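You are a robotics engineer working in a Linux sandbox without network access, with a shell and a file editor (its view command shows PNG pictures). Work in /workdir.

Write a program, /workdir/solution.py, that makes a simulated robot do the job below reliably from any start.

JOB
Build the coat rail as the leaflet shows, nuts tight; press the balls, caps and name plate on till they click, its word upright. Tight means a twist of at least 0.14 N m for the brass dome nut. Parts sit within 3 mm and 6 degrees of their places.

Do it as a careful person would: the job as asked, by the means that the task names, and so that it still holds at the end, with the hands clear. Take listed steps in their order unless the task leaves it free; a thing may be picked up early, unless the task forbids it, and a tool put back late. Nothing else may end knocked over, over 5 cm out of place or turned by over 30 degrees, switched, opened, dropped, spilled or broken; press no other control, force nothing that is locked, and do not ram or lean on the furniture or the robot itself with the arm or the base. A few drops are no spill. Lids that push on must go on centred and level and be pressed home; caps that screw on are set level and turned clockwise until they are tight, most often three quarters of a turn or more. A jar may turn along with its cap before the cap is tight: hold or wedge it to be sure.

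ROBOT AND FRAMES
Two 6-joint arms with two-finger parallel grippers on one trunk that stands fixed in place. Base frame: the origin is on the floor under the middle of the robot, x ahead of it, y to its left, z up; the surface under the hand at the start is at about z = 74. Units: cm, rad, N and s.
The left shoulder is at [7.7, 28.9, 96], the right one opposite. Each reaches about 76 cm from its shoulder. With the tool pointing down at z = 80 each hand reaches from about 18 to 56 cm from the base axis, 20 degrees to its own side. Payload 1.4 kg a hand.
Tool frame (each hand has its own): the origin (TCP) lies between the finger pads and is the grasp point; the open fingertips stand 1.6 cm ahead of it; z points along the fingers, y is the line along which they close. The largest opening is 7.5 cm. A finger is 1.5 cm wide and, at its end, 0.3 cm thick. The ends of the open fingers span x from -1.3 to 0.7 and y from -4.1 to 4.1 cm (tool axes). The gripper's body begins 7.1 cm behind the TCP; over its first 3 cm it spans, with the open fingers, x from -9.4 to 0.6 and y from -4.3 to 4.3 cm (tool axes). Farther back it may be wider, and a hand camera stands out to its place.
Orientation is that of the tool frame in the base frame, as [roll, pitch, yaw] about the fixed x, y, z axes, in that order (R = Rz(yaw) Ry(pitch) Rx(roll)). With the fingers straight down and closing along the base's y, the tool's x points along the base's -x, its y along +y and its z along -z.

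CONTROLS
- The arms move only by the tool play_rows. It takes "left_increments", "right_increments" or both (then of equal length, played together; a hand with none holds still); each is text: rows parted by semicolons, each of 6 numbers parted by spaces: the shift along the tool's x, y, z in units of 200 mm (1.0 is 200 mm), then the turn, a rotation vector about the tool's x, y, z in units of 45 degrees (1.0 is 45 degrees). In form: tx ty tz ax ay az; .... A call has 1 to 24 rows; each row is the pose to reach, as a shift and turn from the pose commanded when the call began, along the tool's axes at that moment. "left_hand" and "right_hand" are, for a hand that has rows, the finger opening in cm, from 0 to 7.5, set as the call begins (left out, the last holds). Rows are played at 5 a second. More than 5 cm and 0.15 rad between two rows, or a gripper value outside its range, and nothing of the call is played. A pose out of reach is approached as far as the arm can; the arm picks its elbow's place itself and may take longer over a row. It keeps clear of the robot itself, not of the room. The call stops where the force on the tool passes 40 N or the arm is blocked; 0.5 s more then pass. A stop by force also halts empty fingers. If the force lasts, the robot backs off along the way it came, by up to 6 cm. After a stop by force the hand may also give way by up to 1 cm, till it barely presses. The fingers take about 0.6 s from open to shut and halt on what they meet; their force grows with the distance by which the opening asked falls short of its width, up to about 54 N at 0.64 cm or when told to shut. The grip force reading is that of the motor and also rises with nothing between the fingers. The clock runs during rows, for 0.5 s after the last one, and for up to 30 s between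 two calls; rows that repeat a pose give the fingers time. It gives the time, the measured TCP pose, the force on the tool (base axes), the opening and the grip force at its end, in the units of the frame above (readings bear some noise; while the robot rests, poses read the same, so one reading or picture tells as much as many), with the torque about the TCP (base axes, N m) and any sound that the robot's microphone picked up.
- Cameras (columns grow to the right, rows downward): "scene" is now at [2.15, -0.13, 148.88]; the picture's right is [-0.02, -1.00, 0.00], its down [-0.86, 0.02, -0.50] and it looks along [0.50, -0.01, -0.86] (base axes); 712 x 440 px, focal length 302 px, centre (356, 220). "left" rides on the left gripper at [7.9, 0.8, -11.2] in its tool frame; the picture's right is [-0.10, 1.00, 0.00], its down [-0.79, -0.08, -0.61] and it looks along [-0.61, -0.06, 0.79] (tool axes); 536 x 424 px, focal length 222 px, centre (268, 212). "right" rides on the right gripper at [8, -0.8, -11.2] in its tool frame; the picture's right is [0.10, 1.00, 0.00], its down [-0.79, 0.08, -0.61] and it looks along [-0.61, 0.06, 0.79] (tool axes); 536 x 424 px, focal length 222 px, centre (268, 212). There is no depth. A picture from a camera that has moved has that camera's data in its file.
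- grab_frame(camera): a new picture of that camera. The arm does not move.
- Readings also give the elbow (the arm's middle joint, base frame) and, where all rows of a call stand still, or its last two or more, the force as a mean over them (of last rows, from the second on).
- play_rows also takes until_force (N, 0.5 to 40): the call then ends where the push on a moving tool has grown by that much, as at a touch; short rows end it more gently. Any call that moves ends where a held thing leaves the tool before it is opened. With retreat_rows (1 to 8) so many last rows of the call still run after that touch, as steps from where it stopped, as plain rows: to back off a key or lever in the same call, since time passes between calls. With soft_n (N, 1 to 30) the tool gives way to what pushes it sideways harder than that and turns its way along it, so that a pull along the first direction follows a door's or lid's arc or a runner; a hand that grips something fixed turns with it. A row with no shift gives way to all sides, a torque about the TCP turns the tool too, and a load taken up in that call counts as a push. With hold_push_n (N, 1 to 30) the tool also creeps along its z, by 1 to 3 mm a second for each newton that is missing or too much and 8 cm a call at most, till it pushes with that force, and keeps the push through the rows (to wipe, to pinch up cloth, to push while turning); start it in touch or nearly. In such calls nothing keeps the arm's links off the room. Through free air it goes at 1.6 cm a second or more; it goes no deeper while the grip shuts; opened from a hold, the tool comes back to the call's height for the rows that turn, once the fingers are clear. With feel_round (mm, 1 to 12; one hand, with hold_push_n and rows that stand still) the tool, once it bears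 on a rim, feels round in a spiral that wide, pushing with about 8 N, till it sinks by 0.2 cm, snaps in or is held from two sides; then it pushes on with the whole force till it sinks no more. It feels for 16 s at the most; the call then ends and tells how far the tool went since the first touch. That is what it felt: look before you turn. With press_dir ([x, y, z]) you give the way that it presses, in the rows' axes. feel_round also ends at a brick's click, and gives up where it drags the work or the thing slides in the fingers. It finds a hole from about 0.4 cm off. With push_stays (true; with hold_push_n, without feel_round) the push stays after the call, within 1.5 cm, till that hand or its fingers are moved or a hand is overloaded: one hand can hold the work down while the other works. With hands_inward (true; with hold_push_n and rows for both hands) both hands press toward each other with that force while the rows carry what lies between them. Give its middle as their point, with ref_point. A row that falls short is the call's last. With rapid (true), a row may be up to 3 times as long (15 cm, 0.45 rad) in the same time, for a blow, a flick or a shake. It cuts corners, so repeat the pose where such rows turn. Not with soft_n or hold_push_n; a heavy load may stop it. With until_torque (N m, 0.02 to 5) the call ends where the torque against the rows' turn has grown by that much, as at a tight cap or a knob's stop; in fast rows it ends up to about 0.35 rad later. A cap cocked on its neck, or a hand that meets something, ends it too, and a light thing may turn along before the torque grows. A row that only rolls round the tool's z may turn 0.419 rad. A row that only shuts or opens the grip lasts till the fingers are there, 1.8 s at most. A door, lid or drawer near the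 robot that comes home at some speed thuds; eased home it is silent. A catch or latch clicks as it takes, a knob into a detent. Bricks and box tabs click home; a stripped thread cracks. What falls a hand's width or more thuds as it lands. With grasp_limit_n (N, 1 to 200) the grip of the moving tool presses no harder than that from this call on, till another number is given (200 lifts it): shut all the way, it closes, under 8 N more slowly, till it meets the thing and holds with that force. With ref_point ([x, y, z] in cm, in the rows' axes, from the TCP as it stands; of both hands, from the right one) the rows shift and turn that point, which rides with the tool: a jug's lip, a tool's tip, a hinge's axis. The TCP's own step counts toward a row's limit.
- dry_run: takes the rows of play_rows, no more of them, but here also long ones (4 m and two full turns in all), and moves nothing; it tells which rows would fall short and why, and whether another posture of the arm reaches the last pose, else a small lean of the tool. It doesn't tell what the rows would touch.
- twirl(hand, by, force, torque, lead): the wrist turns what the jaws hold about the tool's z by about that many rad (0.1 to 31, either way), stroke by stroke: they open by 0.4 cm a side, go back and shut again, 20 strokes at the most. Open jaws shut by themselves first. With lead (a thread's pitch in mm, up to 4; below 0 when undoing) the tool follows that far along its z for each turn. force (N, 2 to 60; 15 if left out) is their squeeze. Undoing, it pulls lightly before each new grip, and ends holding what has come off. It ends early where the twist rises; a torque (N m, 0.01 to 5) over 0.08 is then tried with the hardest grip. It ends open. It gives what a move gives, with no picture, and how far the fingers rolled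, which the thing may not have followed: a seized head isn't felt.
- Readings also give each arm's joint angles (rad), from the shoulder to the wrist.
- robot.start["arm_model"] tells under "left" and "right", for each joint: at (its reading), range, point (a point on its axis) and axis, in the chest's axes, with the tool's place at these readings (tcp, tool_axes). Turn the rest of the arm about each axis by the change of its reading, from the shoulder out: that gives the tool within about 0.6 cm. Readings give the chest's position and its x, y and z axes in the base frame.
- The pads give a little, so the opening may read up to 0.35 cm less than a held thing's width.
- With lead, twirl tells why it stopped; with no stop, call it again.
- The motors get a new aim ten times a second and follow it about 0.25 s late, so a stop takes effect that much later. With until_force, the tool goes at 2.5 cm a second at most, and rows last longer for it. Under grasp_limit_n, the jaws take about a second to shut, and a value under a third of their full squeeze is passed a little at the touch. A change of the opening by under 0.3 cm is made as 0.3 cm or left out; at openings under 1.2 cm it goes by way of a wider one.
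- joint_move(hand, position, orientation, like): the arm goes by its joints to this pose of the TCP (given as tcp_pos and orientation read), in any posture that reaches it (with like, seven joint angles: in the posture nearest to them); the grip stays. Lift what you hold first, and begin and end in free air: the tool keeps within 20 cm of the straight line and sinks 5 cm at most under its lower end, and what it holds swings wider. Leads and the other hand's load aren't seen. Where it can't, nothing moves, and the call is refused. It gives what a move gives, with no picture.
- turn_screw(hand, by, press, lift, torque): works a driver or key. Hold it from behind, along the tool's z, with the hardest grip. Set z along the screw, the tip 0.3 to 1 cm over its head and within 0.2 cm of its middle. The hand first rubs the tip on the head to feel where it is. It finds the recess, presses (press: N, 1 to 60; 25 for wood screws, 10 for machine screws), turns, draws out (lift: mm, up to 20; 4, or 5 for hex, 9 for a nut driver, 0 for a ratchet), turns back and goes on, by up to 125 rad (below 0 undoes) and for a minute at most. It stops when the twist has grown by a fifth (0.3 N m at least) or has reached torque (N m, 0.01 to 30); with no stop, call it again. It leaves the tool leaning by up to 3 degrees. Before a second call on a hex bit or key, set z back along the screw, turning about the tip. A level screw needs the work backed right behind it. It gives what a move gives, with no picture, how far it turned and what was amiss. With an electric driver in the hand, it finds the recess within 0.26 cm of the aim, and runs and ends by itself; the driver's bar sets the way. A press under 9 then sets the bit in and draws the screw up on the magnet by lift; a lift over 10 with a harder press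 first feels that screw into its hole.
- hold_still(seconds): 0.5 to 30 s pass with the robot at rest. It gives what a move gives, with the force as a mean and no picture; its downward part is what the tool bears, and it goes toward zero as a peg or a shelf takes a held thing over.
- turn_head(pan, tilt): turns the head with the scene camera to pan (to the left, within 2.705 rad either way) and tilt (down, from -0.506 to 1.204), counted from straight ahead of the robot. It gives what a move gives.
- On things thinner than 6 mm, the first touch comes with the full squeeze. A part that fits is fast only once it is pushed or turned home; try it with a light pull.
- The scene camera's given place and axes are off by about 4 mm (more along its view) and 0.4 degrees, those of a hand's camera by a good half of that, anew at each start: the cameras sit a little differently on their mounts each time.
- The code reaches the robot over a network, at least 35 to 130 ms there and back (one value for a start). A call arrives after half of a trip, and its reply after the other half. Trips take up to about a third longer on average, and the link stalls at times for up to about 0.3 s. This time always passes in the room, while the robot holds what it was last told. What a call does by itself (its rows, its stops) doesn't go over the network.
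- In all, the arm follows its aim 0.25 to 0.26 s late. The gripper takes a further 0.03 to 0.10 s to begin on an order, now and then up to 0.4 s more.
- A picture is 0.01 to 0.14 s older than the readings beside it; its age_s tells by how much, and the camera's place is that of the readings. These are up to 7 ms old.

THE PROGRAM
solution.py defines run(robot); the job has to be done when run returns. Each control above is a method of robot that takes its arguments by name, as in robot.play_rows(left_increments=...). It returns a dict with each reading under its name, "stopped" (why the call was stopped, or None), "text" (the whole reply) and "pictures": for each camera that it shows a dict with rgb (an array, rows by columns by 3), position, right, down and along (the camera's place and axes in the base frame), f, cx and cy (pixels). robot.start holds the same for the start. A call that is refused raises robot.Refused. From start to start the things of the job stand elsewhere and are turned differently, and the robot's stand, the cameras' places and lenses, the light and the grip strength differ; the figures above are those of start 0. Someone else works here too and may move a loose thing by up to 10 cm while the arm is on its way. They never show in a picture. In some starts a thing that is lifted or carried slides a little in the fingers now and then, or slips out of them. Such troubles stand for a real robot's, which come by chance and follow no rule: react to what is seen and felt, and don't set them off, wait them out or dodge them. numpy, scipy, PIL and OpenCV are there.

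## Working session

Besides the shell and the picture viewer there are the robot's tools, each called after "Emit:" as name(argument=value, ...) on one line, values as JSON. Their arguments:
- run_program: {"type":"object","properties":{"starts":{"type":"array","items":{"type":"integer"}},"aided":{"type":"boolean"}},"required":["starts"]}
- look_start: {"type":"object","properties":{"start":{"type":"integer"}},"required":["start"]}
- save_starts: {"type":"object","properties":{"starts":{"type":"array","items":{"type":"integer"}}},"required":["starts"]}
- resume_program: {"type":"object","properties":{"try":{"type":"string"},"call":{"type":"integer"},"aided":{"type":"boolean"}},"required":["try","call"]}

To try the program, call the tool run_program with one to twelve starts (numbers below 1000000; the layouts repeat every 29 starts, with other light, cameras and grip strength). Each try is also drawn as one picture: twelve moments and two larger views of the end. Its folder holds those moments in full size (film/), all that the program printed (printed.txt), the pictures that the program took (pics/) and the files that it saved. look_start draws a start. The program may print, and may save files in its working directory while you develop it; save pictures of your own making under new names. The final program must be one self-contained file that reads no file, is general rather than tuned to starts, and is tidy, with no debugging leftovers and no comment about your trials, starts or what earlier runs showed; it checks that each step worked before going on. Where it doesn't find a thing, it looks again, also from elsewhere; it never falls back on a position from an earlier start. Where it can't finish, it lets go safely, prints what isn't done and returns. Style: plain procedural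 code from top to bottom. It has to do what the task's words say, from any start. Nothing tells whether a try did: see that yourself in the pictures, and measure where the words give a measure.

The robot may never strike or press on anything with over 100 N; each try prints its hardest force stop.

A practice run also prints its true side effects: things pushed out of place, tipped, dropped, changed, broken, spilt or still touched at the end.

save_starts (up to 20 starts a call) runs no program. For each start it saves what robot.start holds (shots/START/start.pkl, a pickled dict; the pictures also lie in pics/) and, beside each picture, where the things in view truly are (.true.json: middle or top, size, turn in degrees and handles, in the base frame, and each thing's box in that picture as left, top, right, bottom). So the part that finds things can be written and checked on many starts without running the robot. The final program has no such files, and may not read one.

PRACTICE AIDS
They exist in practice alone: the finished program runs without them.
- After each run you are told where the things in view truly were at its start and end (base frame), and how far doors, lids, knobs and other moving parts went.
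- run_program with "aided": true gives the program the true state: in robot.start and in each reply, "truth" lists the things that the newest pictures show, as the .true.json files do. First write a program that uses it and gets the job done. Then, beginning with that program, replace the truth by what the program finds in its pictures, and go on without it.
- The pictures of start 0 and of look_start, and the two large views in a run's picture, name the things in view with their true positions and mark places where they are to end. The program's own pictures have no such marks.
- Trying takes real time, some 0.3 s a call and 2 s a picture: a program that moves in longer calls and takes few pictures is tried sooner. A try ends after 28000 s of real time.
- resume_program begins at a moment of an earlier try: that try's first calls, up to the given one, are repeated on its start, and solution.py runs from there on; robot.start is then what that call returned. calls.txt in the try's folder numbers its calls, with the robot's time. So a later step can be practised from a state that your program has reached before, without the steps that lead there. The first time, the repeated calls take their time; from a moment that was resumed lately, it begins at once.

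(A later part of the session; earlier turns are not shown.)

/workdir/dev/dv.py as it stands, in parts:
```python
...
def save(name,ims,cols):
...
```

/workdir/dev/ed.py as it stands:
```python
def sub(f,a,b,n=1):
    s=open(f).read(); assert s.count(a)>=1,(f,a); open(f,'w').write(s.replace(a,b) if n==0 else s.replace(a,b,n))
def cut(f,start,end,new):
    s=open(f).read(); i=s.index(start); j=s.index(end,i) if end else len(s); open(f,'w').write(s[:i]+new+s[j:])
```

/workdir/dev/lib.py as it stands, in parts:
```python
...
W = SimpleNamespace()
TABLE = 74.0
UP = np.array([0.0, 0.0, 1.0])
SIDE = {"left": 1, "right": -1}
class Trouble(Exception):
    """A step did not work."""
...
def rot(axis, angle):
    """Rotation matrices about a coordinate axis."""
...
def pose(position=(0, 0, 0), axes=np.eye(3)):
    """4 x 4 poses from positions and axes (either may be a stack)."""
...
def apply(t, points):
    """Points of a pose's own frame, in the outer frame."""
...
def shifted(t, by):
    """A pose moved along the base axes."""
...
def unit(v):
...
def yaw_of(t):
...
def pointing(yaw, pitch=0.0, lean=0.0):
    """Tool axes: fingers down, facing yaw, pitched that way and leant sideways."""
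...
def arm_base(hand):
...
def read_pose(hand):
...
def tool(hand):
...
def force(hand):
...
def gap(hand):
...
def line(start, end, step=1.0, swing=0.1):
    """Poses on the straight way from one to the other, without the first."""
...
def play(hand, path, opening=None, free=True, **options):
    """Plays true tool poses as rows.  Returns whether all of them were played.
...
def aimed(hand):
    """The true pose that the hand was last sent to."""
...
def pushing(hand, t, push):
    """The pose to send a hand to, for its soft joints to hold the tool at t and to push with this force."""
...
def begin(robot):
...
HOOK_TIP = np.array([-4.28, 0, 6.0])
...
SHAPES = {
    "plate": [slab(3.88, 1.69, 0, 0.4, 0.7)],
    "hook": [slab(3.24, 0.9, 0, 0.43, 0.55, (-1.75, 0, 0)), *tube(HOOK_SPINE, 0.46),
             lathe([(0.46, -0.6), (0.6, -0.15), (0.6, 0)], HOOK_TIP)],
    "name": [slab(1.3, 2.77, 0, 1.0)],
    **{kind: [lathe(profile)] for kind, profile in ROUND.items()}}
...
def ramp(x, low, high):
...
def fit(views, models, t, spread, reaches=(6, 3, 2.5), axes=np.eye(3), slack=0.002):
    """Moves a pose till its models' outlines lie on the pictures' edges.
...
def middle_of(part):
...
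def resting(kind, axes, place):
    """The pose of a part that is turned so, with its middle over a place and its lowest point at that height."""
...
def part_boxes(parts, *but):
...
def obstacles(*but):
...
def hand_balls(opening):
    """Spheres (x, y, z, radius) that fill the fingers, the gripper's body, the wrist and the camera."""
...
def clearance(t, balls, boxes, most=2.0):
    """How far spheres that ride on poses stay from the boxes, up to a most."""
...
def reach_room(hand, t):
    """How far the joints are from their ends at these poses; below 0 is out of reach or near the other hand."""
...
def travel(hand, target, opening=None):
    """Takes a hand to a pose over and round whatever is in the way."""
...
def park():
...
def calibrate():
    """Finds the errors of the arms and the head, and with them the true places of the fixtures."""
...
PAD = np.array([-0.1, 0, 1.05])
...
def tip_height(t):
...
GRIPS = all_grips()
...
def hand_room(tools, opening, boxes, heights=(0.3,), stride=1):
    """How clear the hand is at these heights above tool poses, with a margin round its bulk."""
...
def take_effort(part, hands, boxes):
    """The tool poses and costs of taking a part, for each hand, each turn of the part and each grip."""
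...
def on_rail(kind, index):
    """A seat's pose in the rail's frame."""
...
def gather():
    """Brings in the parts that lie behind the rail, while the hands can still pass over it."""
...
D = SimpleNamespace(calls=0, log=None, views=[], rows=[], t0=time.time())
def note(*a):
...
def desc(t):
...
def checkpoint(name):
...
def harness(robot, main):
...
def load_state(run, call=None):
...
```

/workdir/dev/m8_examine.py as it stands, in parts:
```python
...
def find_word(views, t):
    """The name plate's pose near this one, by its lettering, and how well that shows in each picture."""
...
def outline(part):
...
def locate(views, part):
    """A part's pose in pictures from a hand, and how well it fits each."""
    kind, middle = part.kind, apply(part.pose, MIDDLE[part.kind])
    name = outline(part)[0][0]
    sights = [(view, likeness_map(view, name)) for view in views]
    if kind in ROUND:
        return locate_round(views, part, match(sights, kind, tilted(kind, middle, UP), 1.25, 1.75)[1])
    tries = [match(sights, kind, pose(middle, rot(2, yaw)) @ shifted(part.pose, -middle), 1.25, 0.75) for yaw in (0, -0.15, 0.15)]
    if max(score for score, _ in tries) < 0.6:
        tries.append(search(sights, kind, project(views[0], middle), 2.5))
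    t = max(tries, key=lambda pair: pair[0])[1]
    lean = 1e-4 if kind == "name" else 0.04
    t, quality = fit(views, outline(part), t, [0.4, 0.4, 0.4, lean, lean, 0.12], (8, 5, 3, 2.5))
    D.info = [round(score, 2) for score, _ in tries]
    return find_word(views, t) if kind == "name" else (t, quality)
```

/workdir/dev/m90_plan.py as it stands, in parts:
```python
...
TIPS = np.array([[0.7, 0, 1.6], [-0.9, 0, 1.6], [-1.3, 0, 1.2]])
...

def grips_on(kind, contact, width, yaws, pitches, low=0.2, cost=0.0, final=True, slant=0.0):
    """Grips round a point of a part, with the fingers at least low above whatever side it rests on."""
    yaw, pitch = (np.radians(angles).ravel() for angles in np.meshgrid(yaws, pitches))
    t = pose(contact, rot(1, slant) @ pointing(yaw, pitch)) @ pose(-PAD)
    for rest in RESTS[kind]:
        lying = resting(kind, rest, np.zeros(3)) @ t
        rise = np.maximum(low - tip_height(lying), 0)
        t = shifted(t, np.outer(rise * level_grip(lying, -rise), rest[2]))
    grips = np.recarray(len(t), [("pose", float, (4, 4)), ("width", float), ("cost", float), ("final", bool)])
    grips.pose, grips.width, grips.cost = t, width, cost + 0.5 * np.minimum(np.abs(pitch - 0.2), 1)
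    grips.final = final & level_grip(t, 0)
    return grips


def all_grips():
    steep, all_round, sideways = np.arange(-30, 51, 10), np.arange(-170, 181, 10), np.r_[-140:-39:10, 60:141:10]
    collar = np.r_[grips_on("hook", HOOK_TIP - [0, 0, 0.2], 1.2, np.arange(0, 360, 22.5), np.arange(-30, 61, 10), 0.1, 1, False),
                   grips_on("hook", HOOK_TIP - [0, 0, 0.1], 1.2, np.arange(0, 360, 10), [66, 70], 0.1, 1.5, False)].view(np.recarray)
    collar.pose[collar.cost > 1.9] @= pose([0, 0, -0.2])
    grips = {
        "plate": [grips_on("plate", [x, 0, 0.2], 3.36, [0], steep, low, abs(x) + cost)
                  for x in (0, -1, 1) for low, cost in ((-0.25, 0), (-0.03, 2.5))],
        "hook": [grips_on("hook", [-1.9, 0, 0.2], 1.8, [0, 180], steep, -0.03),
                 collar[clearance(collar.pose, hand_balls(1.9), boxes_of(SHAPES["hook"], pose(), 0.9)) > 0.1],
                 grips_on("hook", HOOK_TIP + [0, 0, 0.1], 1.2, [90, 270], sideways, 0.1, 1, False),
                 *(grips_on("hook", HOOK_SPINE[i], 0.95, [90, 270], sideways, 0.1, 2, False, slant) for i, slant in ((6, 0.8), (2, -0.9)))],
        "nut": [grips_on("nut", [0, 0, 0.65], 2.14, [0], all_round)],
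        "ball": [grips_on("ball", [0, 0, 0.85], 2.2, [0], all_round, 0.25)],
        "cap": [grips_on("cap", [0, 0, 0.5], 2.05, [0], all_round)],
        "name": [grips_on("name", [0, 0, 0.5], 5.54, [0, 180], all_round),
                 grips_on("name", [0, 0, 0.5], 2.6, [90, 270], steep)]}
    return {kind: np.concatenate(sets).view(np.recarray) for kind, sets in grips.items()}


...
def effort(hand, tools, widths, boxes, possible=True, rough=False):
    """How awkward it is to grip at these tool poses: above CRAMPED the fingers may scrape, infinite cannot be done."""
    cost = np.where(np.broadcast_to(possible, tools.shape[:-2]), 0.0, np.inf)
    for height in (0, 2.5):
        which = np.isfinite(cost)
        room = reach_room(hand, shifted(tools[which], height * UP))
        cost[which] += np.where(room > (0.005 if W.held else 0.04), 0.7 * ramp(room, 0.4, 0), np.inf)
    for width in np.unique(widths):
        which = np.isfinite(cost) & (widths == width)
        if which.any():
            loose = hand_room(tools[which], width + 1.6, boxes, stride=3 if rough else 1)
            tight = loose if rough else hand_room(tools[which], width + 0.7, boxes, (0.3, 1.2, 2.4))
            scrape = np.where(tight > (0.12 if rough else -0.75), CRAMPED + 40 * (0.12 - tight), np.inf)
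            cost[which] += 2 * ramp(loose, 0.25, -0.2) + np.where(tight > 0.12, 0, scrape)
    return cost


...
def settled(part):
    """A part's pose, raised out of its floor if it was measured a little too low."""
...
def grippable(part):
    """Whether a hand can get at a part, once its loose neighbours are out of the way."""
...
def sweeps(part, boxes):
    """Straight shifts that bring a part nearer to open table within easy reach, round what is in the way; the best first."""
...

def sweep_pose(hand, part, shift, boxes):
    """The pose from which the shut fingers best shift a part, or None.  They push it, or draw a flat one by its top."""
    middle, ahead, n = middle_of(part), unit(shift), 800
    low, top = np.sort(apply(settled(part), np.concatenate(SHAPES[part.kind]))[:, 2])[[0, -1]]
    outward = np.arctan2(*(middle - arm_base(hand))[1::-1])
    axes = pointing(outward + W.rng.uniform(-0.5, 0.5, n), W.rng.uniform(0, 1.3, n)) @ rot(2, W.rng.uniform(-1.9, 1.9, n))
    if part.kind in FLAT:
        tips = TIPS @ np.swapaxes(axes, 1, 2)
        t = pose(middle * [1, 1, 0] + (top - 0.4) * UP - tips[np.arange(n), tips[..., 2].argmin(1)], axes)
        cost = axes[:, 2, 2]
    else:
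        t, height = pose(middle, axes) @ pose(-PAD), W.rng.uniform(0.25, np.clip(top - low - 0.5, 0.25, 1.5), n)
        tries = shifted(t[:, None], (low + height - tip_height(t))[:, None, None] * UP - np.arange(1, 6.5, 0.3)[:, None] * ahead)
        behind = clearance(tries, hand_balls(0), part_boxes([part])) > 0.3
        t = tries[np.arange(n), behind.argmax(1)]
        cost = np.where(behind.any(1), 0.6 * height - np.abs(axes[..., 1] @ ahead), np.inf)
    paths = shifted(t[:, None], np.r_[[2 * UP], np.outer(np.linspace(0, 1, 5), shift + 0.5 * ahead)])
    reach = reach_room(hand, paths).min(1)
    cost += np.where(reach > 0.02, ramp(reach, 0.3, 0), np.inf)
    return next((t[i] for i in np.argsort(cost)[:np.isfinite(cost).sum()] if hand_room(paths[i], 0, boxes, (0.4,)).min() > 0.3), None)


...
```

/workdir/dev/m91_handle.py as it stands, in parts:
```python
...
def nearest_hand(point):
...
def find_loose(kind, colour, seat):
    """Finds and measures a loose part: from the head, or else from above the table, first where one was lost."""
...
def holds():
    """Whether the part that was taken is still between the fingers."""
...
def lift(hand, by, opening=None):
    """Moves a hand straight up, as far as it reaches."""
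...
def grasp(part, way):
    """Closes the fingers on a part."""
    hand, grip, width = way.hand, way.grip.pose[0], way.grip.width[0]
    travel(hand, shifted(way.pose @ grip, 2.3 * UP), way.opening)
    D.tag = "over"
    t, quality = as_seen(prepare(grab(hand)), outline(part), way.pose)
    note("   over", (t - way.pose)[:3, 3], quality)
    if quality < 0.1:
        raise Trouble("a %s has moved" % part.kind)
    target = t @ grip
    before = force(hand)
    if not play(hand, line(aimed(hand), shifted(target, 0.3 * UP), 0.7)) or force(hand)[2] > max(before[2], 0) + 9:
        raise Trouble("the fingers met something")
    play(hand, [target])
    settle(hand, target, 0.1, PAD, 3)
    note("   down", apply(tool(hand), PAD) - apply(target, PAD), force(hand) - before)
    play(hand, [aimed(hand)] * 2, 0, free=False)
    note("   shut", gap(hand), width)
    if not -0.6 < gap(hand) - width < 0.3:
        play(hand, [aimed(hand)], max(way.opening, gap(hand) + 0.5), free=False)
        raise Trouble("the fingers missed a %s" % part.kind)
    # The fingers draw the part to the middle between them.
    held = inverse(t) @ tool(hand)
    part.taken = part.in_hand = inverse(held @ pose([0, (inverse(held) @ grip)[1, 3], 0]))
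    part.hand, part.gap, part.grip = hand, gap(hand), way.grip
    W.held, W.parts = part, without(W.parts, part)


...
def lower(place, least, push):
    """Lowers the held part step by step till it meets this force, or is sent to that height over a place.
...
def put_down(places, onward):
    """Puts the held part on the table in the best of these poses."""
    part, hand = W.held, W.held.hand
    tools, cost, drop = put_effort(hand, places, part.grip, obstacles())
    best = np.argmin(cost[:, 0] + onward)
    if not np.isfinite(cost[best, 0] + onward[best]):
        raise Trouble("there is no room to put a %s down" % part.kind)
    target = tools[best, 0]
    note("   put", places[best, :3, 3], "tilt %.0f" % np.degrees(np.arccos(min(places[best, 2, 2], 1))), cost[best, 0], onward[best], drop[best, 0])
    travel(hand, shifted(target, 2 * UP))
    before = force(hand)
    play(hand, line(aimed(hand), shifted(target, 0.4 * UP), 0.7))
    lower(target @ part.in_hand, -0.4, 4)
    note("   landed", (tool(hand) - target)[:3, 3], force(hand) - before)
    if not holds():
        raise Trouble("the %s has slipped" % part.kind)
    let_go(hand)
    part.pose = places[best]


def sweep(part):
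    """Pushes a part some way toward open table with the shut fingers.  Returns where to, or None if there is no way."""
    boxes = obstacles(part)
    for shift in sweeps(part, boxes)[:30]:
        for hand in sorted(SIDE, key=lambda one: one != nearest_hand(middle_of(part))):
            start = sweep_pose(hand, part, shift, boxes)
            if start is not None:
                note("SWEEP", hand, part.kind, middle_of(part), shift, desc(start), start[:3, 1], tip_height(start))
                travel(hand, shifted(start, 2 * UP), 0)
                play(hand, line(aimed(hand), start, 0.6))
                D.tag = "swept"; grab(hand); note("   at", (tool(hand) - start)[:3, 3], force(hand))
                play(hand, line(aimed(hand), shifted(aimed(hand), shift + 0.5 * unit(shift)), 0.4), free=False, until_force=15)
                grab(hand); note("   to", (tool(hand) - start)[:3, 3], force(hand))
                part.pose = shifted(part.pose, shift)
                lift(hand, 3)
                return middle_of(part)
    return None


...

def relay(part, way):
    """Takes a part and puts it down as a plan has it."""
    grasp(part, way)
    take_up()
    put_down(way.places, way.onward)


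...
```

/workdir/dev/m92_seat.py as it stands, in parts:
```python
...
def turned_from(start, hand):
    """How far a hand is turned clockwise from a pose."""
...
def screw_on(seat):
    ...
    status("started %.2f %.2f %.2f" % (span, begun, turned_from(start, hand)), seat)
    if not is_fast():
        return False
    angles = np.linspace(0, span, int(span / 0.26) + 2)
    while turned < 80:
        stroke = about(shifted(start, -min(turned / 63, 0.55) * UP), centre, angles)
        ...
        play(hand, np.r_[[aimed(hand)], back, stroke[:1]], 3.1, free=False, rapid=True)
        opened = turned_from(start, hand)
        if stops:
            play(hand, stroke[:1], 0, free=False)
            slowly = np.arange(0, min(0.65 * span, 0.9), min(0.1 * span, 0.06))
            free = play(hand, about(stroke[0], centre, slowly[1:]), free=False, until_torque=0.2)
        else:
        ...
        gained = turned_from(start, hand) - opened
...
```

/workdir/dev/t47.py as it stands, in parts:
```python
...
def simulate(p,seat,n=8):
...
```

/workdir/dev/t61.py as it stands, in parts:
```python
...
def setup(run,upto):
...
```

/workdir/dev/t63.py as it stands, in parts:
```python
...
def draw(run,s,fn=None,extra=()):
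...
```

```bash
cd /workdir/dev; export OMP_NUM_THREADS=1 OPENBLAS_NUM_THREADS=1; cat t61.py | head -20; cat > t72.py <<'EOF'
from t63 import *
from t61 import setup
load_state('034_start20',-1); parts=W.parts; setup('034_start20',('plate',0)); W.whim=0; W.parts=parts
p=min([p for p in parts if p.kind=='name'],key=lambda p:np.linalg.norm(middle_of(p)[:2]-(76,16)))
print(middle_of(p),np.degrees(yaw_of(p.pose)),W.rail[:3,3],np.degrees(yaw_of(W.rail)),W.leaflet[:3,3],np.degrees(yaw_of(W.leaflet)))
B=obstacles(p)
# where can the shut tips get to at height 0.4?
n=6000
for dy in (-4,0,4,8,12):
  row=[]
  for dx in (-3,-1.5,0,1.5):
    m=np.array([76.4+dx,16+dy,74.])
    outward=np.arctan2(*(m-arm_base('left'))[1::-1])
    axes=pointing(outward+W.rng.uniform(-.5,.5,n),W.rng.uniform(.3,1.3,n))@rot(2,W.rng.uniform(-1.9,1.9,n))
    t=pose(m,axes)@pose(-PAD); t=shifted(t,(74.4-tip_height(t))[:,None]*UP)
    r=reach_room('left',t); ok=r>0.0
    if ok.any():
        h=hand_room(t[ok],0,B,(0.4,)); row.append('%4d room %.2f reach %.2f'%((h>0.3).sum(),h.max(),r[ok][h>0.3].max(initial=0)))
    else: row.append('   none                 ')
  print(dy,' | '.join(row))
save('a',[draw(None,20)],1)
EOF
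python t72.py
```

```text
from dv import *
def setup(run,upto):
    load_state(run,-1); W.held=None; W.fitted=[]; W.parts=[]
    for kind,k in STEPS:
        if (kind,k)==upto: break
        local=on_rail(kind,k); W.fitted.append(SimpleNamespace(kind=kind,colour=None,index=k,on_rail=local,pose=W.rail@local))
if __name__=='__main__':
  for run,ks in (('034_start9',(1,2,3)),('034_start20',(2,3)),('034_start10',(3,))):
    for k in ks:
        setup(run,('nut',k)); seat=W.rail@on_rail('nut',k); B=obstacles()
        yaws=np.arange(-100,101,2.5)
        print(run,k,[round(float(np.linalg.norm((seat[:3,3]-arm_base(h))[:2])),1) for h in SIDE])
        for pitch in (25,30,35,40,45,50,55,60):
            t=seat@pose([0,0,.65+.2],pointing(np.radians(yaws),np.radians(pitch)))@pose(-PAD)
            room=hand_room(t,2.14+.7,B,(0,.5)); r=[reach_room(h,t)>.04 for h in SIDE]
            print(pitch,''.join('.' if not(a or b) else 'x' if c<-.15 else '+' if c<.12 else 'B' if a and b else 'L' if a else 'R' for a,b,c in zip(*r,room)))
[76.451 15.77  74.49 ] -27.52910161633493 [64.182 14.916 76.641] -0.11846773252707536 [83.98   9.81  75.026] 6.387703294551374
-4   70 room 0.60 reach 0.29 |   22 room 0.59 reach 0.18 |    0 room 0.09 reach 0.00 |    0 room -0.76 reach 0.00
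0  131 room 0.60 reach 0.39 |   88 room 0.60 reach 0.31 |   24 room 0.55 reach 0.18 |    0 room -0.14 reach 0.00
4  175 room 0.60 reach 0.43 |   51 room 0.60 reach 0.35 |   37 room 0.60 reach 0.23 |    0 room 0.24 reach 0.00
8  281 room 0.60 reach 0.54 |  139 room 0.60 reach 0.46 |   92 room 0.60 reach 0.36 |   12 room 0.53 reach 0.13
12  314 room 0.60 reach 0.52 |  153 room 0.60 reach 0.45 |   90 room 0.60 reach 0.38 |   24 room 0.60 reach 0.17
```

View /workdir/v/a.png

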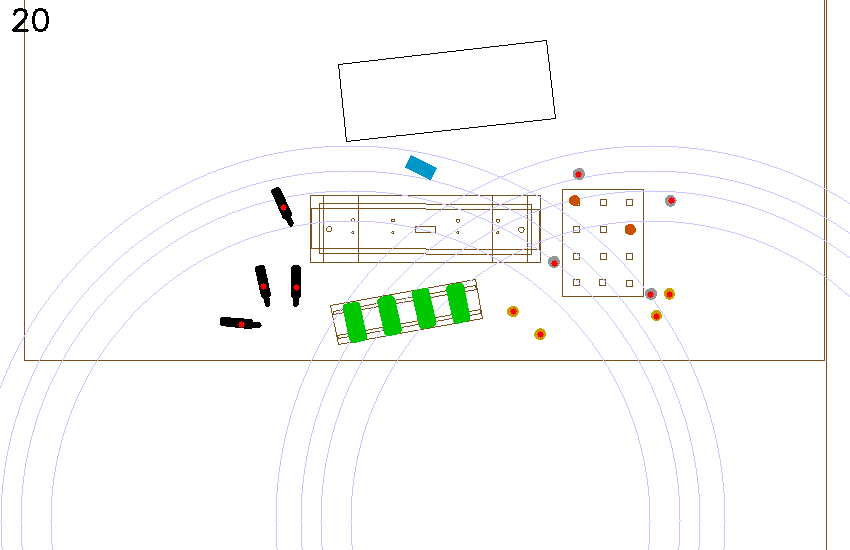

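```bash
cd /workdir/dev; for s in 1 8; do grep "SWEEP\|  at \|  to \|examine\|TROUBLE" ../runs/035_start$s/log.txt | grep -A3 "SWEEP.*name" | grep -v "^--" | sed -E 's/^\[[0-9 ]+\] +//; s/([0-9]\.[0-9]{2})[0-9]/\1/g; s/  +/ /g; s/examine [a-z]+ name \[[^]]*\]//; s/tilt.*//' | paste - - - - | cut -c1-260; echo; done
```

```text
SWEEP left name [66.43 2.06 74.50] [-0. -8. 0.] yaw 62 pitch 9 [-0.60 0.32 -0.72] 74.60	at [ 0.27 -0.08 0.41 ] [-2.3 0.2 1. ]	to [ 0.10 -8.48 0.16] [-2.7 1.8 0.9]	 -> [66.56 0.81 74.57] 
SWEEP left name [66.56 0.81 74.57] [-0. -8. 0.] yaw 66 pitch 6 [-0.60 0.26 -0.75] 74.67	at [ 0.16 -0.12 0.39] [-0.8 -0.1 0.7]	to [ 0.09 -8.54 0.06] [ 1.8 -0.9 -0.8]	 -> [66.76 -0.30 74.50] 
SWEEP right name [66.76 -0.30 74.50] [-0. -6. 0.] yaw 115 pitch 13 [-0.69 -0.32 -0.64] 74.60	at [0.08 0.14 0.38] [1.8 0.2 1.2]	to [ 0.31 -6.07 0.38] [3.2 1.8 0.7]	 -> [67.34 -4.54 74.46] 
SWEEP right name [67.34 -4.54 74.46] [-2.07 -7.72 0. ] yaw -83 pitch -11 [0.81 0.09 0.57] 74.60	at [0.19 0.09 0.29] [-1.7 -1.7 0.7]	to [-2.00 -7.90 0.35 ] [ 2.3 -0.2 1.2]	 -> [ 65.89 -10.3 74.31] 

SWEEP left name [68.57 3.35 74.52] [-0. -8. 0.] yaw -88 pitch 39 [0.69 0.02 0.72] 74.62	at [ 0.23 -0.02 0.34] [-2.1 0.6 1.9]	to [ 0.06 -8.58 0.15] [ 1.2 -0.6 -0.5]	 -> [69.10 2.22 74.45] 
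SWEEP left name [69.10 2.22 74.45] [-2.07 -7.72 0. ] yaw 68 pitch 6 [-0.61 0.24 -0.75] 74.60	at [ 0.21 -0.05 0.40] [-1.9 0.6 0.7]	to [-2.17 -8.24 0.08] [0.1 0.6 0.2]	 -> [68.79 0.81 74.56] 
SWEEP left name [68.79 0.81 74.56] [-2.07 -7.72 0. ] yaw -115 pitch 16 [ 0.57 -0.27 0.77 ] 74.66	at [ 0.05 -0.09 0.32] [-2.4 1.2 1.7]	to [-2.27 -8.28 0.18] [ 0.4 0. -0.2]	 -> [68.86 -0.37 74.55] 
SWEEP right name [68.86 -0.37 74.55] [-2.07 -7.72 0. ] yaw -75 pitch -14 [0.68 0.17 0.70] 74.65	at [0.17 0.06 0.40] [2.1 1.1 0.7]	to [-2.27 -8.22 -0.21] [ 0.3 -0.6 0.4]	 -> [68.40 -1.43 74.62] 
SWEEP right name [68.40 -1.43 74.62] [-2.07 -7.72 0. ] yaw -70 pitch -5 [0.71 0.25 0.64] 74.72	at [0.13 0.07 0.30] [0.6 0.6 1.1]	to [-1.88 -7.85 0.38] [ 1.2 1.1 -0.2]	 -> [66.92 -7.46 74.54] 
SWEEP right name [66.92 -7.46 74.54] [-4. -6.92 0. ] yaw -76 pitch -9 [0.82 0.20 0.51] 74.64	at [0.13 0.05 0.26] [-5.2 -2.4 3.7]	to [-3.85 -7.03 0.44 ] [3.4 0.1 0.1]	 -> [ 63.55 -13.40 74.57] 
```

```bash
cd /workdir/dev; cp m*.py old/; cat > e1.py <<'EOF'
from ed import *
# collar grips
cut('m90_plan.py','    collar = np.r_[grips_on("hook", HOOK_TIP - [0, 0, 0.2]','    grips = {\n','''    collar = np.concatenate([
        grips_on("hook", HOOK_TIP + rise * UP, 1.2, np.arange(0, 360, step), pitches, 0.1, cost, False, depth=depth)
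        for pitches, step, rise, depth, cost in ((np.arange(-30, 31, 10), 22.5, -0.2, 0, 1), ([40, 50, 60], 22.5, 0.25, 0.25, 1),
                                                 ([66, 70], 10, 0.15, 0, 1.5))]).view(np.recarray)
''')
sub('m90_plan.py','cost=0.0, final=True, slant=0.0):','cost=0.0, final=True, slant=0.0, depth=0.0):')
sub('m90_plan.py','pointing(yaw, pitch)) @ pose(-PAD)\n    for rest','pointing(yaw, pitch)) @ pose([0, 0, depth] - PAD)\n    for rest')
sub('m90_plan.py','0.7 * ramp(room, 0.4, 0), np.inf)','0.7 * ramp(room, 0.4, 0) + ramp(room, 0.15, 0.04), np.inf)')
# sweeps
cut('m90_plan.py','def sweep_pose(',None,'''def sweep_pose(hand, part, shift, boxes, by_top):
    """The pose from which the shut fingers best push a part, or draw it by its top; None if there is none."""
    middle, ahead, n = middle_of(part), unit(shift), 800
    low, top = np.sort(apply(settled(part), np.concatenate(SHAPES[part.kind]))[:, 2])[[0, -1]]
    outward = np.arctan2(*(middle - arm_base(hand))[1::-1])
    axes = pointing(outward + W.rng.uniform(-0.5, 0.5, n), W.rng.uniform(0, 1.3, n)) @ rot(2, W.rng.uniform(-1.9, 1.9, n))
    if by_top:
        tips = TIPS @ np.swapaxes(axes, 1, 2)
        t = pose(middle * [1, 1, 0] + (top - 0.2) * UP - tips[np.arange(n), tips[..., 2].argmin(1)], axes)
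        cost = axes[:, 2, 2] + LEVEL[0] * np.abs(axes[:, 2, 1])
    else:
        t, height = pose(middle, axes) @ pose(-PAD), W.rng.uniform(0.25, np.clip(top - low - 0.5, 0.25, 1.5), n)
        tries = shifted(t[:, None], (low + height - tip_height(t))[:, None, None] * UP - np.arange(1, 6.5, 0.3)[:, None] * ahead)
        behind = clearance(tries, hand_balls(0), part_boxes([part])) > 0.3
        t = tries[np.arange(n), behind.argmax(1)]
        cost = np.where(behind.any(1), 0.6 * height - np.abs(axes[..., 1] @ ahead), np.inf)
    paths = shifted(t[:, None], np.r_[[2 * UP], np.outer(np.linspace(0, 1, 5), shift + 0.5 * ahead)])
    reach = reach_room(hand, paths).min(1)
    cost += np.where(reach > 0.02, ramp(reach, 0.3, 0), np.inf)
    return next((t[i] for i in np.argsort(cost)[:np.isfinite(cost).sum()] if hand_room(paths[i], 0, boxes, (0.4,)).min() > 0.3), None)


def best_sweep(part):
    """The hand, its first pose, the shift and the downward push that bring a part in best; None if nothing does."""
    boxes = obstacles(part)
    shifts = sweeps(part, boxes)[:30]
    for push in (0, PRESS[0]) if part.kind in ("plate", "name") else (0,):
        for shift in shifts:
            for hand in sorted(SIDE, key=lambda one: one != nearest_hand(middle_of(part))):
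                start = sweep_pose(hand, part, shift, boxes, push > 0)
                if start is not None:
                    return hand, start, shift, push
    return None


LEVEL, PRESS = [0], [7]
''')
cut('m91_handle.py','def sweep(part):','def relay(','''def sweep(part, hand, start, shift, push):
    """Shifts a part on the table with the shut fingers."""
    note("SWEEP", hand, part.kind, middle_of(part), shift, push, desc(start), start[:3, 1], tip_height(start))
    travel(hand, shifted(start, 2 * UP), 0)
    play(hand, line(aimed(hand), start, 0.6), free=not push)
    play(hand, [pushing(hand, start, -push * UP)], free=False)
    note("   at", (tool(hand) - start)[:3, 3], force(hand))
    play(hand, line(aimed(hand), shifted(aimed(hand), shift + 0.5 * unit(shift)), 0.4), free=False, until_force=20)
    note("   to", (tool(hand) - start)[:3, 3], force(hand))
    part.pose = shifted(part.pose, shift)
    lift(hand, 3 + push / 4)


def fetch(part):
    """Sweeps a part in till it can be gripped.  Returns it as it then lies."""
    for _ in range(12):
        way = None if grippable(part) else best_sweep(part)
        if way is None:
            break
        sweep(part, *way)
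        W.lost = middle_of(part)
        part = find_loose(part.kind, part.colour, W.lost)
    return part


''')
sub('m91_handle.py','if quality < 0.1:\n        raise Trouble("a %s has moved"','if quality < 0.05:\n        raise Trouble("a %s has moved"')
# level fits first
sub('m8_examine.py','''    lean = 1e-4 if kind == "name" else 0.04
    t, quality = fit(views, outline(part), t, [0.4, 0.4, 0.4, lean, lean, 0.12], (8, 5, 3, 2.5))
    D.info = [round(score, 2) for score, _ in tries]
    return find_word(views, t) if kind == "name" else (t, quality)''','''    still, leaning = (fit(views, outline(part), t, [0.4, 0.4, 0.4, lean, lean, 0.12], (8, 5, 3, 2.5)) for lean in (1e-4, 0.04))
    if kind == "name":
        return find_word(views, still[0])
    return still if still[1].mean() > leaning[1].mean() - 0.07 else leaning''')
# drift
sub('m92_seat.py','''        opened = turned_from(start, hand)
''','''        opened = turned_from(start, hand)
        if force(hand)[2] < 5:
            # The hand creeps off over many strokes, and is drawn back while it is free.
            W.aim[hand] = shifted(W.aim[hand], 0.3 * (read_pose(hand) - W.aim[hand])[:3, 3])
''')
# recover
sub('m93_run.py','''    if not holds():
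        W.held = None
        lift(hand, 3)
        return
''','''    if not holds():
        if W.held and gap(hand) > 0.3:
            # Something else is between the fingers, or the part has turned in them.
            lower(pose(TABLE * UP), -2, 4)
            play(hand, [tool(hand)], max(gap(hand) + 0.8, 2), free=False)
        W.held = None
        lift(hand, 3)
        return
''')
EOF
python e1.py; cat build.sh; ./build.sh z2.py; export OMP_NUM_THREADS=1 OPENBLAS_NUM_THREADS=1; cat t14.py
```

```text
#!/bin/bash
# build.sh main.py : dev build with harness
cd /workdir/dev; cat m[0-9]*.py d_head.py $1 > /workdir/solution.py; cat m[0-9]*.py d_head.py > lib.py
from t47 import *
for s in sys.argv[1].split(','):
    run=sorted(glob.glob('/workdir/runs/03[34]_start%s'%s))[-1].split('/')[-1]; load_state(run,-1); W.rng=np.random.default_rng(0); W.whim=0; W.held=None
    T=things(int(s)); out=[]; t0=time.time()
    W.parts=[p for p in W.parts if p.kind not in ('nut','ball')]
    for a in T:
        for kind in ('nut','ball'):
            if kind in a['name']: W.parts.append(SimpleNamespace(kind=kind,colour=None,pose=tilted(kind,np.array(a['centre']),rot(2,np.radians(a['yaw']))@rot(1,np.radians(a['tilt']))@UP)))
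    for kind,k in STEPS:
        if kind=='ball' and not fitted('hook',k): out.append('nohook'); continue
        local=on_rail(kind,k); seat=W.rail@local
        cands=sorted([p for p in W.parts if p.kind==kind and (kind!='plate' or p.colour==PLATES[k])],key=lambda p:np.linalg.norm((p.pose-seat)[:3,3]))
        txt='' if cands else 'none'
        for p in cands[:1]:
            bl=in_the_way(p)
            for b in bl:
                txt+='[aside %s]'%b.kind; b.pose=resting(b.kind,np.eye(3),free_spots(b.kind,obstacles())[0][0])
            ok,t=simulate(p,seat); txt+=t
            W.parts=without(W.parts,p); p.pose,p.index,p.on_rail=seat,k,local; W.fitted.append(p)
        m=re.search(r'\(([\d.]+)\)$',txt) if (re:=__import__('re')) else None
        if not m or float(m[1])>3 or 'aside' in txt or len(txt)>14: out.append('%s%d:%s'%(kind,k,txt))
    print(s,'rail %.0f,%.0f'%tuple(W.rail[:2,3]),' '.join(out),'%.0fs'%(time.time()-t0),flush=True)
```

```bash
cd /workdir/dev; export OMP_NUM_THREADS=1 OPENBLAS_NUM_THREADS=1; ls -d ../runs/03[34]_start* | sed 's/.*start//' | sort -n | tr '\n' ' '; (timeout 560 python t14.py 9,10,20,1,8,22 > /tmp/a1.txt 2>&1 &) ; timeout 560 python t14.py 15,16,17,18,19,23,28 > /tmp/a2.txt 2>&1; sleep 5; cat /tmp/a1.txt /tmp/a2.txt | cut -c1-420
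```

```text
1 3 4 5 6 8 9 10 12 13 16 20 9 rail 64,10 plate3:R50(3.9) hook3: FAIL(57,-66 T95 Y0) nut0:L30(7.4) nut1:L40(10.2) nut2:RL50(10.3) nut3:[aside cap]R50(36.5) name0:RL50(43.0) 1s
Traceback (most recent call last):
  File "/workdir/dev/t14.py", line 3, in <module>
    run=sorted(glob.glob('/workdir/runs/03[34]_start%s'%s))[-1].split('/')[-1]; load_state(run,-1); W.rng=np.random.default_rng(0); W.whim=0; W.held=None
        ~~~~~~~~~~~~~~~~~~~~~~~~~~~~~~~~~~~~~~~~~~~~~~~~~~~^^^^
IndexError: list index out of range
```

```bash
cd /workdir/dev; export OMP_NUM_THREADS=1 OPENBLAS_NUM_THREADS=1; sleep 20; cat /tmp/a1.txt | cut -c1-420; timeout 560 python t14.py 3,4,5,6,12,13,16 2>&1 | cut -c1-420; cat t47.py | head -30
```

```text
9 rail 64,10 plate3:R50(3.9) hook3: FAIL(57,-66 T95 Y0) nut0:L30(7.4) nut1:L40(10.2) nut2:RL50(10.3) nut3:[aside cap]R50(36.5) name0:RL50(43.0) 1s
10 rail 59,15 plate2:[aside ball]L30(0.2) plate3:L30(3.8) hook1: FAIL(82,49 T1 Y43) nut0:L20(3.9) nut1:RL20(4.1) nut2:RL30(6.6) nut3:R40(10.3) name0:RL50(43.0) 4s
20 rail 64,15 plate3:L50(5.1) nut0:L30(5.6) nut1:L30(7.5) nut2:RL40(10.3) nut3:R50(10.5) ball1: FAIL(75,-16 T0 Y0) name0: FAIL(76,16 T0 Y-28) 1s
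1 rail 54,20 nut0:L20(3.4) nut2:L20(3.4) nut3:L30(5.2) name0: FAIL(66,2 T0 Y14) 2s
8 rail 49,30 name0: FAIL(69,3 T0 Y168) 5s
Traceback (most recent call last):
  File "/workdir/dev/t14.py", line 3, in <module>
    run=sorted(glob.glob('/workdir/runs/03[34]_start%s'%s))[-1].split('/')[-1]; load_state(run,-1); W.rng=np.random.default_rng(0); W.whim=0; W.held=None
        ~~~~~~~~~~~~~~~~~~~~~~~~~~~~~~~~~~~~~~~~~~~~~~~~~~~^^^^
IndexError: list index out of range
3 rail 49,25 nut1:L20(3.4) nut3:RL20(3.5) name0:none 3s
4 rail 54,25 nut3:L30(5.9) name0:none 2s
5 rail 44,15 name0:none 4s
6 rail 49,30 ball2: FAIL(61,-14 T41 Y66) 2s
12 rail 49,30 name0:none 2s
13 rail 49,20 nut3:L20(3.8) name0:none 2s
16 rail 49,25 plate2:[aside nut]L0(0.1) 2s
from dv import *
import glob
def simulate(p,seat,n=8):
    txt=''
    for k in range(n):
        w=plan(p,seat,SIDE)
        if w is None: return False,txt+' FAIL(%.0f,%.0f T%.0f Y%.0f)'%(*p.pose[:2,3],np.degrees(np.arccos(min(p.pose[2,2],1))),np.degrees(yaw_of(p.pose)))
        txt+=w.hand[0].upper()+{1.2:'c',.95:'n'}.get(w.grip.width[0],'')
        if w.places is None: return True,txt+'%d'%np.round(np.degrees(np.arctan2(-w.grip.pose[0,2,0],-w.grip.pose[0,2,2])))+'(%.1f)'%w.cost
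        tools,c,_=put_effort(w.hand,w.places,w.grip,obstacles(p)); c=c[:,0]+w.onward
        if not np.isfinite(c.min()): return False,txt+' NOPUT'
        P=w.places[c.argmin()]; kind=p.kind; ax=P[:3,2]*[1,1,abs(P[2,2])>.5] if kind in ROUND else None
        if kind in ROUND and abs(P[2,2])>.5: ax=ax*UP+1e-9
        p.pose=resting(kind,tilted(kind,np.zeros(3),ax)[:3,:3],apply(P,MIDDLE[kind])*[1,1,0]+TABLE*UP) if kind in ROUND else P
    return False,txt+' LOOP'
if __name__=='__main__':
  print(len(GRIPS['hook']))
  for run,call in (('029_start23',421),('029_start28',None)):
    load_state(run,call); W.whim=0; W.held=None; rng=np.random.default_rng(1); base=[p for p in W.parts]
    for i in range(12):
        while True:
            c=np.array([rng.uniform(24,62),rng.uniform(-40,75),TABLE])
            t=resting('hook',rot(2,rng.uniform(0,6.3))@RESTS['hook'][rng.integers(1,3)],c)
            W.parts=base
            if np.linalg.norm((c-arm_base(nearest_hand(c)))[:2])<62 and clearance(pose(.3*UP),part_balls('hook',t),obstacles())>0.1: break
        p=SimpleNamespace(kind='hook',colour=None,pose=t); W.parts=base+[p]; t0=time.time()
        print(c[:2].round(),'r%.0f'%np.linalg.norm((c-arm_base(nearest_hand(c)))[:2]),simulate(p,W.rail@on_rail('hook',3))[1],'%.0fs'%(time.time()-t0),flush=True)
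```

```bash
cd /workdir/dev; export OMP_NUM_THREADS=1 OPENBLAS_NUM_THREADS=1; cat > t73.py <<'EOF'
from t47 import *
print(len(GRIPS['hook']))
for run,c,yaw in (('035_start39',(80.1,47.25),42),('034_start10',(80.4,47.1),42),('035_start96',(79.66,41.6),103),('034_start9',(79.7,41.4),103),('035_start67',(79.7,41.4),103),('035_start9',(79.7,41.4),103),('035_start38',(79.7,41.4),103),('035_start10',(80.4,47.1),42)):
    load_state(run,0); W.held=None; W.whim=0; W.fitted=[]
    p=SimpleNamespace(kind='hook',colour=None,pose=resting('hook',rot(2,np.radians(yaw)),np.array([*c,74.])))
    W.parts=[p]
    tools,cost=take_effort(p,SIDE,obstacles(p)); i=np.unravel_index(cost.argmin(),cost.shape)
    print(run,np.isfinite(cost).sum(),cost.min().round(2),desc(tools[i[1],i[2]]),reach_room('left',tools[i[1],i[2]]).round(3),simulate(p,W.rail@on_rail('hook',3))[1])
EOF
python t73.py
```

```text
342Traceback (most recent call last):
  File "/workdir/dev/t73.py", line 4, in <module>
    load_state(run,0); W.held=None; W.whim=0; W.fitted=[]
    ~~~~~~~~~~^^^^^^^
  File "/workdir/dev/lib.py", line 2444, in load_state
    vars(W).update(pickle.load(open("/workdir/runs/%s/ck/%d.pkl" % (run, calls[0] if call is None else calls[call] if call < 0 else call), "rb")))
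                               ~~~~^^^^^^^^^^^^^^^^^^^^^^^^^^^^^^^^^^^^^^^^^^^^^^^^^^^^^^^^^^^^^^^^^^^^^^^^^^^^^^^^^^^^^^^^^^^^^^^^^^^^^^^^^^^^^
FileNotFoundError: [Errno 2] No such file or directory: '/workdir/runs/035_start39/ck/0.pkl'
```

```bash
cd /workdir/dev; export OMP_NUM_THREADS=1 OPENBLAS_NUM_THREADS=1; sed -i 's/load_state(run,0)/load_state(run)/' t73.py; python t73.py
```

```text
342
035_start39 3 2.66 yaw 12 pitch 70 0.203 LcL40(0.2)
034_start10 3 2.78 yaw 12 pitch 70 0.168 LcL40(0.2)
035_start96 3 2.51 yaw 13 pitch 70 0.15 LcR40(0.6)
034_start9 3 2.63 yaw 13 pitch 70 0.141 LcR40(0.6)
035_start67 3 2.45 yaw 13 pitch 70 0.168 LcR40(0.6)
035_start9 3 2.51 yaw 13 pitch 70 0.151 LcR40(0.6)
035_start38 3 2.5 yaw 13 pitch 70 0.155 LcR40(0.6)
035_start10 3 2.79 yaw 12 pitch 70 0.169 LcL40(0.2)
```

```bash
cd /workdir/dev; cat > x14.py <<'EOF'

def main(robot):
    s = int(os.getcwd().split("start")[-1])
    begin(robot)
    calibrate()
    checkpoint("calibrated")
    PRESS[0], LEVEL[0] = {20: (4, 0), 49: (9, 0), 78: (6, 3)}[s]
    gather()
    park()


def run(robot):
    harness(robot, main)
EOF
./build.sh x14.py
```

```text
(no output)
```

Emit:
run_program(starts=[20,49,78], aided=true)

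```text
start 20: the program ran to its end; ended at 740 s after 243 calls; force stops 0; side effects: none; picture: runs/036_start20/film.png
truly, at the start (base frame, cm): red back plate middle [48.1, 15.3, 75.7], turned -80.0 degrees; swan neck hook middle [68.4, 43.3, 77.3], turned -66.0 degrees; yellow back plate middle [45.7, 29.1, 75.7], turned -80.0 degrees; swan neck hook middle [52.8, 47.3, 77.3], turned -81.0 degrees; green back plate middle [49.4, 8.4, 75.7], turned -80.0 degrees; swan neck hook middle [52.5, 40.8, 77.3], turned -89.0 degrees; blue back plate middle [46.9, 22.2, 75.7], turned -80.0 degrees; swan neck hook middle [45.2, 51.8, 77.3], turned -8.0 degrees; brass dome nut middle [47.7, -2.6, 74.9], turned 154.0 degrees; white ball middle [69.9, -34.2, 75.0], turned 80.0 degrees; brass dome nut middle [46.8, -31.2, 74.9], turned -100.0 degrees; white ball middle [57.3, -10.8, 75.0], turned 53.0 degrees; brass dome nut middle [43.2, -8.0, 74.9], turned 133.0 degrees; white ball middle [75.2, -15.7, 75.0], turned 144.0 degrees; brass dome nut middle [51.2, -33.8, 74.9], turned 0.0 degrees; white ball middle [51.2, -30.0, 75.0], turned -165.0 degrees
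truly, at the end (base frame, cm): red back plate middle [48.1, 15.3, 75.7], turned -80.0 degrees; swan neck hook middle [68.0, 43.3, 77.3], turned -63.0 degrees; yellow back plate middle [45.7, 29.1, 75.7], turned -80.0 degrees; swan neck hook middle [52.8, 47.3, 77.3], turned -81.0 degrees; green back plate middle [49.4, 8.4, 75.7], turned -80.0 degrees; swan neck hook middle [52.5, 40.8, 77.3], turned -89.0 degrees; blue back plate middle [46.9, 22.2, 75.7], turned -80.0 degrees; swan neck hook middle [45.2, 51.8, 77.3], turned -8.0 degrees; brass dome nut middle [47.7, -2.6, 74.9], turned 154.0 degrees; white ball middle [69.9, -34.2, 75.0], turned 80.0 degrees; brass dome nut middle [46.8, -31.2, 74.9], turned -100.0 degrees; white ball middle [57.3, -10.8, 75.0], turned 53.0 degrees; brass dome nut middle [43.2, -8.0, 74.9], turned 133.0 degrees; white ball middle [75.2, -15.7, 75.0], turned 144.0 degrees; brass dome nut middle [51.2, -33.8, 74.9], turned 0.0 degrees; white ball middle [51.2, -30.0, 75.0], turned -165.0 degrees

start 49: the program ran to its end; ended at 523 s after 180 calls; force stops 0; side effects: none; picture: runs/036_start49/film.png
truly, at the start (base frame, cm): red back plate middle [48.1, 15.3, 75.7], turned -80.0 degrees; swan neck hook middle [68.4, 43.3, 77.3], turned -66.0 degrees; yellow back plate middle [45.7, 29.1, 75.7], turned -80.0 degrees; swan neck hook middle [52.8, 47.3, 77.3], turned -81.0 degrees; green back plate middle [49.4, 8.4, 75.7], turned -80.0 degrees; swan neck hook middle [52.5, 40.8, 77.3], turned -89.0 degrees; blue back plate middle [46.9, 22.2, 75.7], turned -80.0 degrees; swan neck hook middle [45.2, 51.8, 77.3], turned -8.0 degrees; brass dome nut middle [47.7, -2.6, 74.9], turned 154.0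 degrees; white ball middle [69.9, -34.2, 75.0], turned 80.0 degrees; brass dome nut middle [46.8, -31.2, 74.9], turned -100.0 degrees; white ball middle [57.3, -10.8, 75.0], turned 53.0 degrees; brass dome nut middle [43.2, -8.0, 74.9], turned 133.0 degrees; white ball middle [75.2, -15.7, 75.0], turned 144.0 degrees; brass dome nut middle [51.2, -33.8, 74.9], turned 0.0 degrees; white ball middle [51.2, -30.0, 75.0], turned -165.0 degrees
truly, at the end (base frame, cm): red back plate middle [48.1, 15.3, 75.7], turned -80.0 degrees; swan neck hook middle [66.4, 43.9, 77.3], turned -24.0 degrees; yellow back plate middle [45.7, 29.1, 75.7], turned -80.0 degrees; swan neck hook middle [52.8, 47.3, 77.3], turned -81.0 degrees; green back plate middle [49.4, 8.4, 75.7], turned -80.0 degrees; swan neck hook middle [52.5, 40.8, 77.3], turned -89.0 degrees; blue back plate middle [46.9, 22.2, 75.7], turned -80.0 degrees; swan neck hook middle [45.2, 51.8, 77.3], turned -8.0 degrees; brass dome nut middle [47.7, -2.6, 74.9], turned 154.0 degrees; white ball middle [69.9, -34.2, 75.0], turned 80.0 degrees; brass dome nut middle [46.8, -31.2, 74.9], turned -100.0 degrees; white ball middle [57.3, -10.8, 75.0], turned 53.0 degrees; brass dome nut middle [43.2, -8.0, 74.9], turned 133.0 degrees; white ball middle [75.2, -15.7, 75.0], turned 144.0 degrees; brass dome nut middle [51.2, -33.8, 74.9], turned 0.0 degrees; white ball middle [51.2, -30.0, 75.0], turned -165.0 degrees

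start 78: the program ran to its end; ended at 941 s after 266 calls; force stops 0; side effects: none; picture: runs/036_start78/film.png
truly, at the start (base frame, cm): red back plate middle [48.1, 15.3, 75.7], turned -80.0 degrees; swan neck hook middle [68.4, 43.3, 77.3], turned -66.0 degrees; yellow back plate middle [45.7, 29.1, 75.7], turned -80.0 degrees; swan neck hook middle [52.8, 47.3, 77.3], turned -81.0 degrees; green back plate middle [49.4, 8.4, 75.7], turned -80.0 degrees; swan neck hook middle [52.5, 40.8, 77.3], turned -89.0 degrees; blue back plate middle [46.9, 22.2, 75.7], turned -80.0 degrees; swan neck hook middle [45.2, 51.8, 77.3], turned -8.0 degrees; brass dome nut middle [47.7, -2.6, 74.9], turned 154.0 degrees; white ball middle [69.9, -34.2, 75.0], turned 80.0 degrees; brass dome nut middle [46.8, -31.2, 74.9], turned -100.0 degrees; white ball middle [57.3, -10.8, 75.0], turned 53.0 degrees; brass dome nut middle [43.2, -8.0, 74.9], turned 133.0 degrees; white ball middle [75.2, -15.7, 75.0], turned 144.0 degrees; brass dome nut middle [51.2, -33.8, 74.9], turned 0.0 degrees; copper cover cap middle [64.3, -26.1, 76.3], turned -90.0 degrees
truly, at the end (base frame, cm): red back plate middle [48.1, 15.3, 75.7], turned -80.0 degrees; swan neck hook middle [68.4, 43.3, 77.3], turned -66.0 degrees; yellow back plate middle [45.7, 29.1, 75.7], turned -80.0 degrees; swan neck hook middle [52.8, 47.3, 77.3], turned -81.0 degrees; green back plate middle [49.4, 8.4, 75.7], turned -80.0 degrees; swan neck hook middle [52.5, 40.8, 77.3], turned -89.0 degrees; blue back plate middle [46.9, 22.2, 75.7], turned -80.0 degrees; swan neck hook middle [45.2, 51.8, 77.3], turned -8.0 degrees; brass dome nut middle [47.7, -2.6, 74.9], turned 154.0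 degrees; white ball middle [69.9, -34.2, 75.0], turned 80.0 degrees; brass dome nut middle [46.8, -31.2, 74.9], turned -100.0 degrees; white ball middle [57.3, -10.8, 75.0], turned 53.0 degrees; brass dome nut middle [43.2, -8.0, 74.9], turned 133.0 degrees; white ball middle [75.2, -15.7, 75.0], turned 144.0 degrees; brass dome nut middle [51.2, -33.8, 74.9], turned 0.0 degrees; white ball middle [51.2, -30.0, 75.0], turned -165.0 degrees
```

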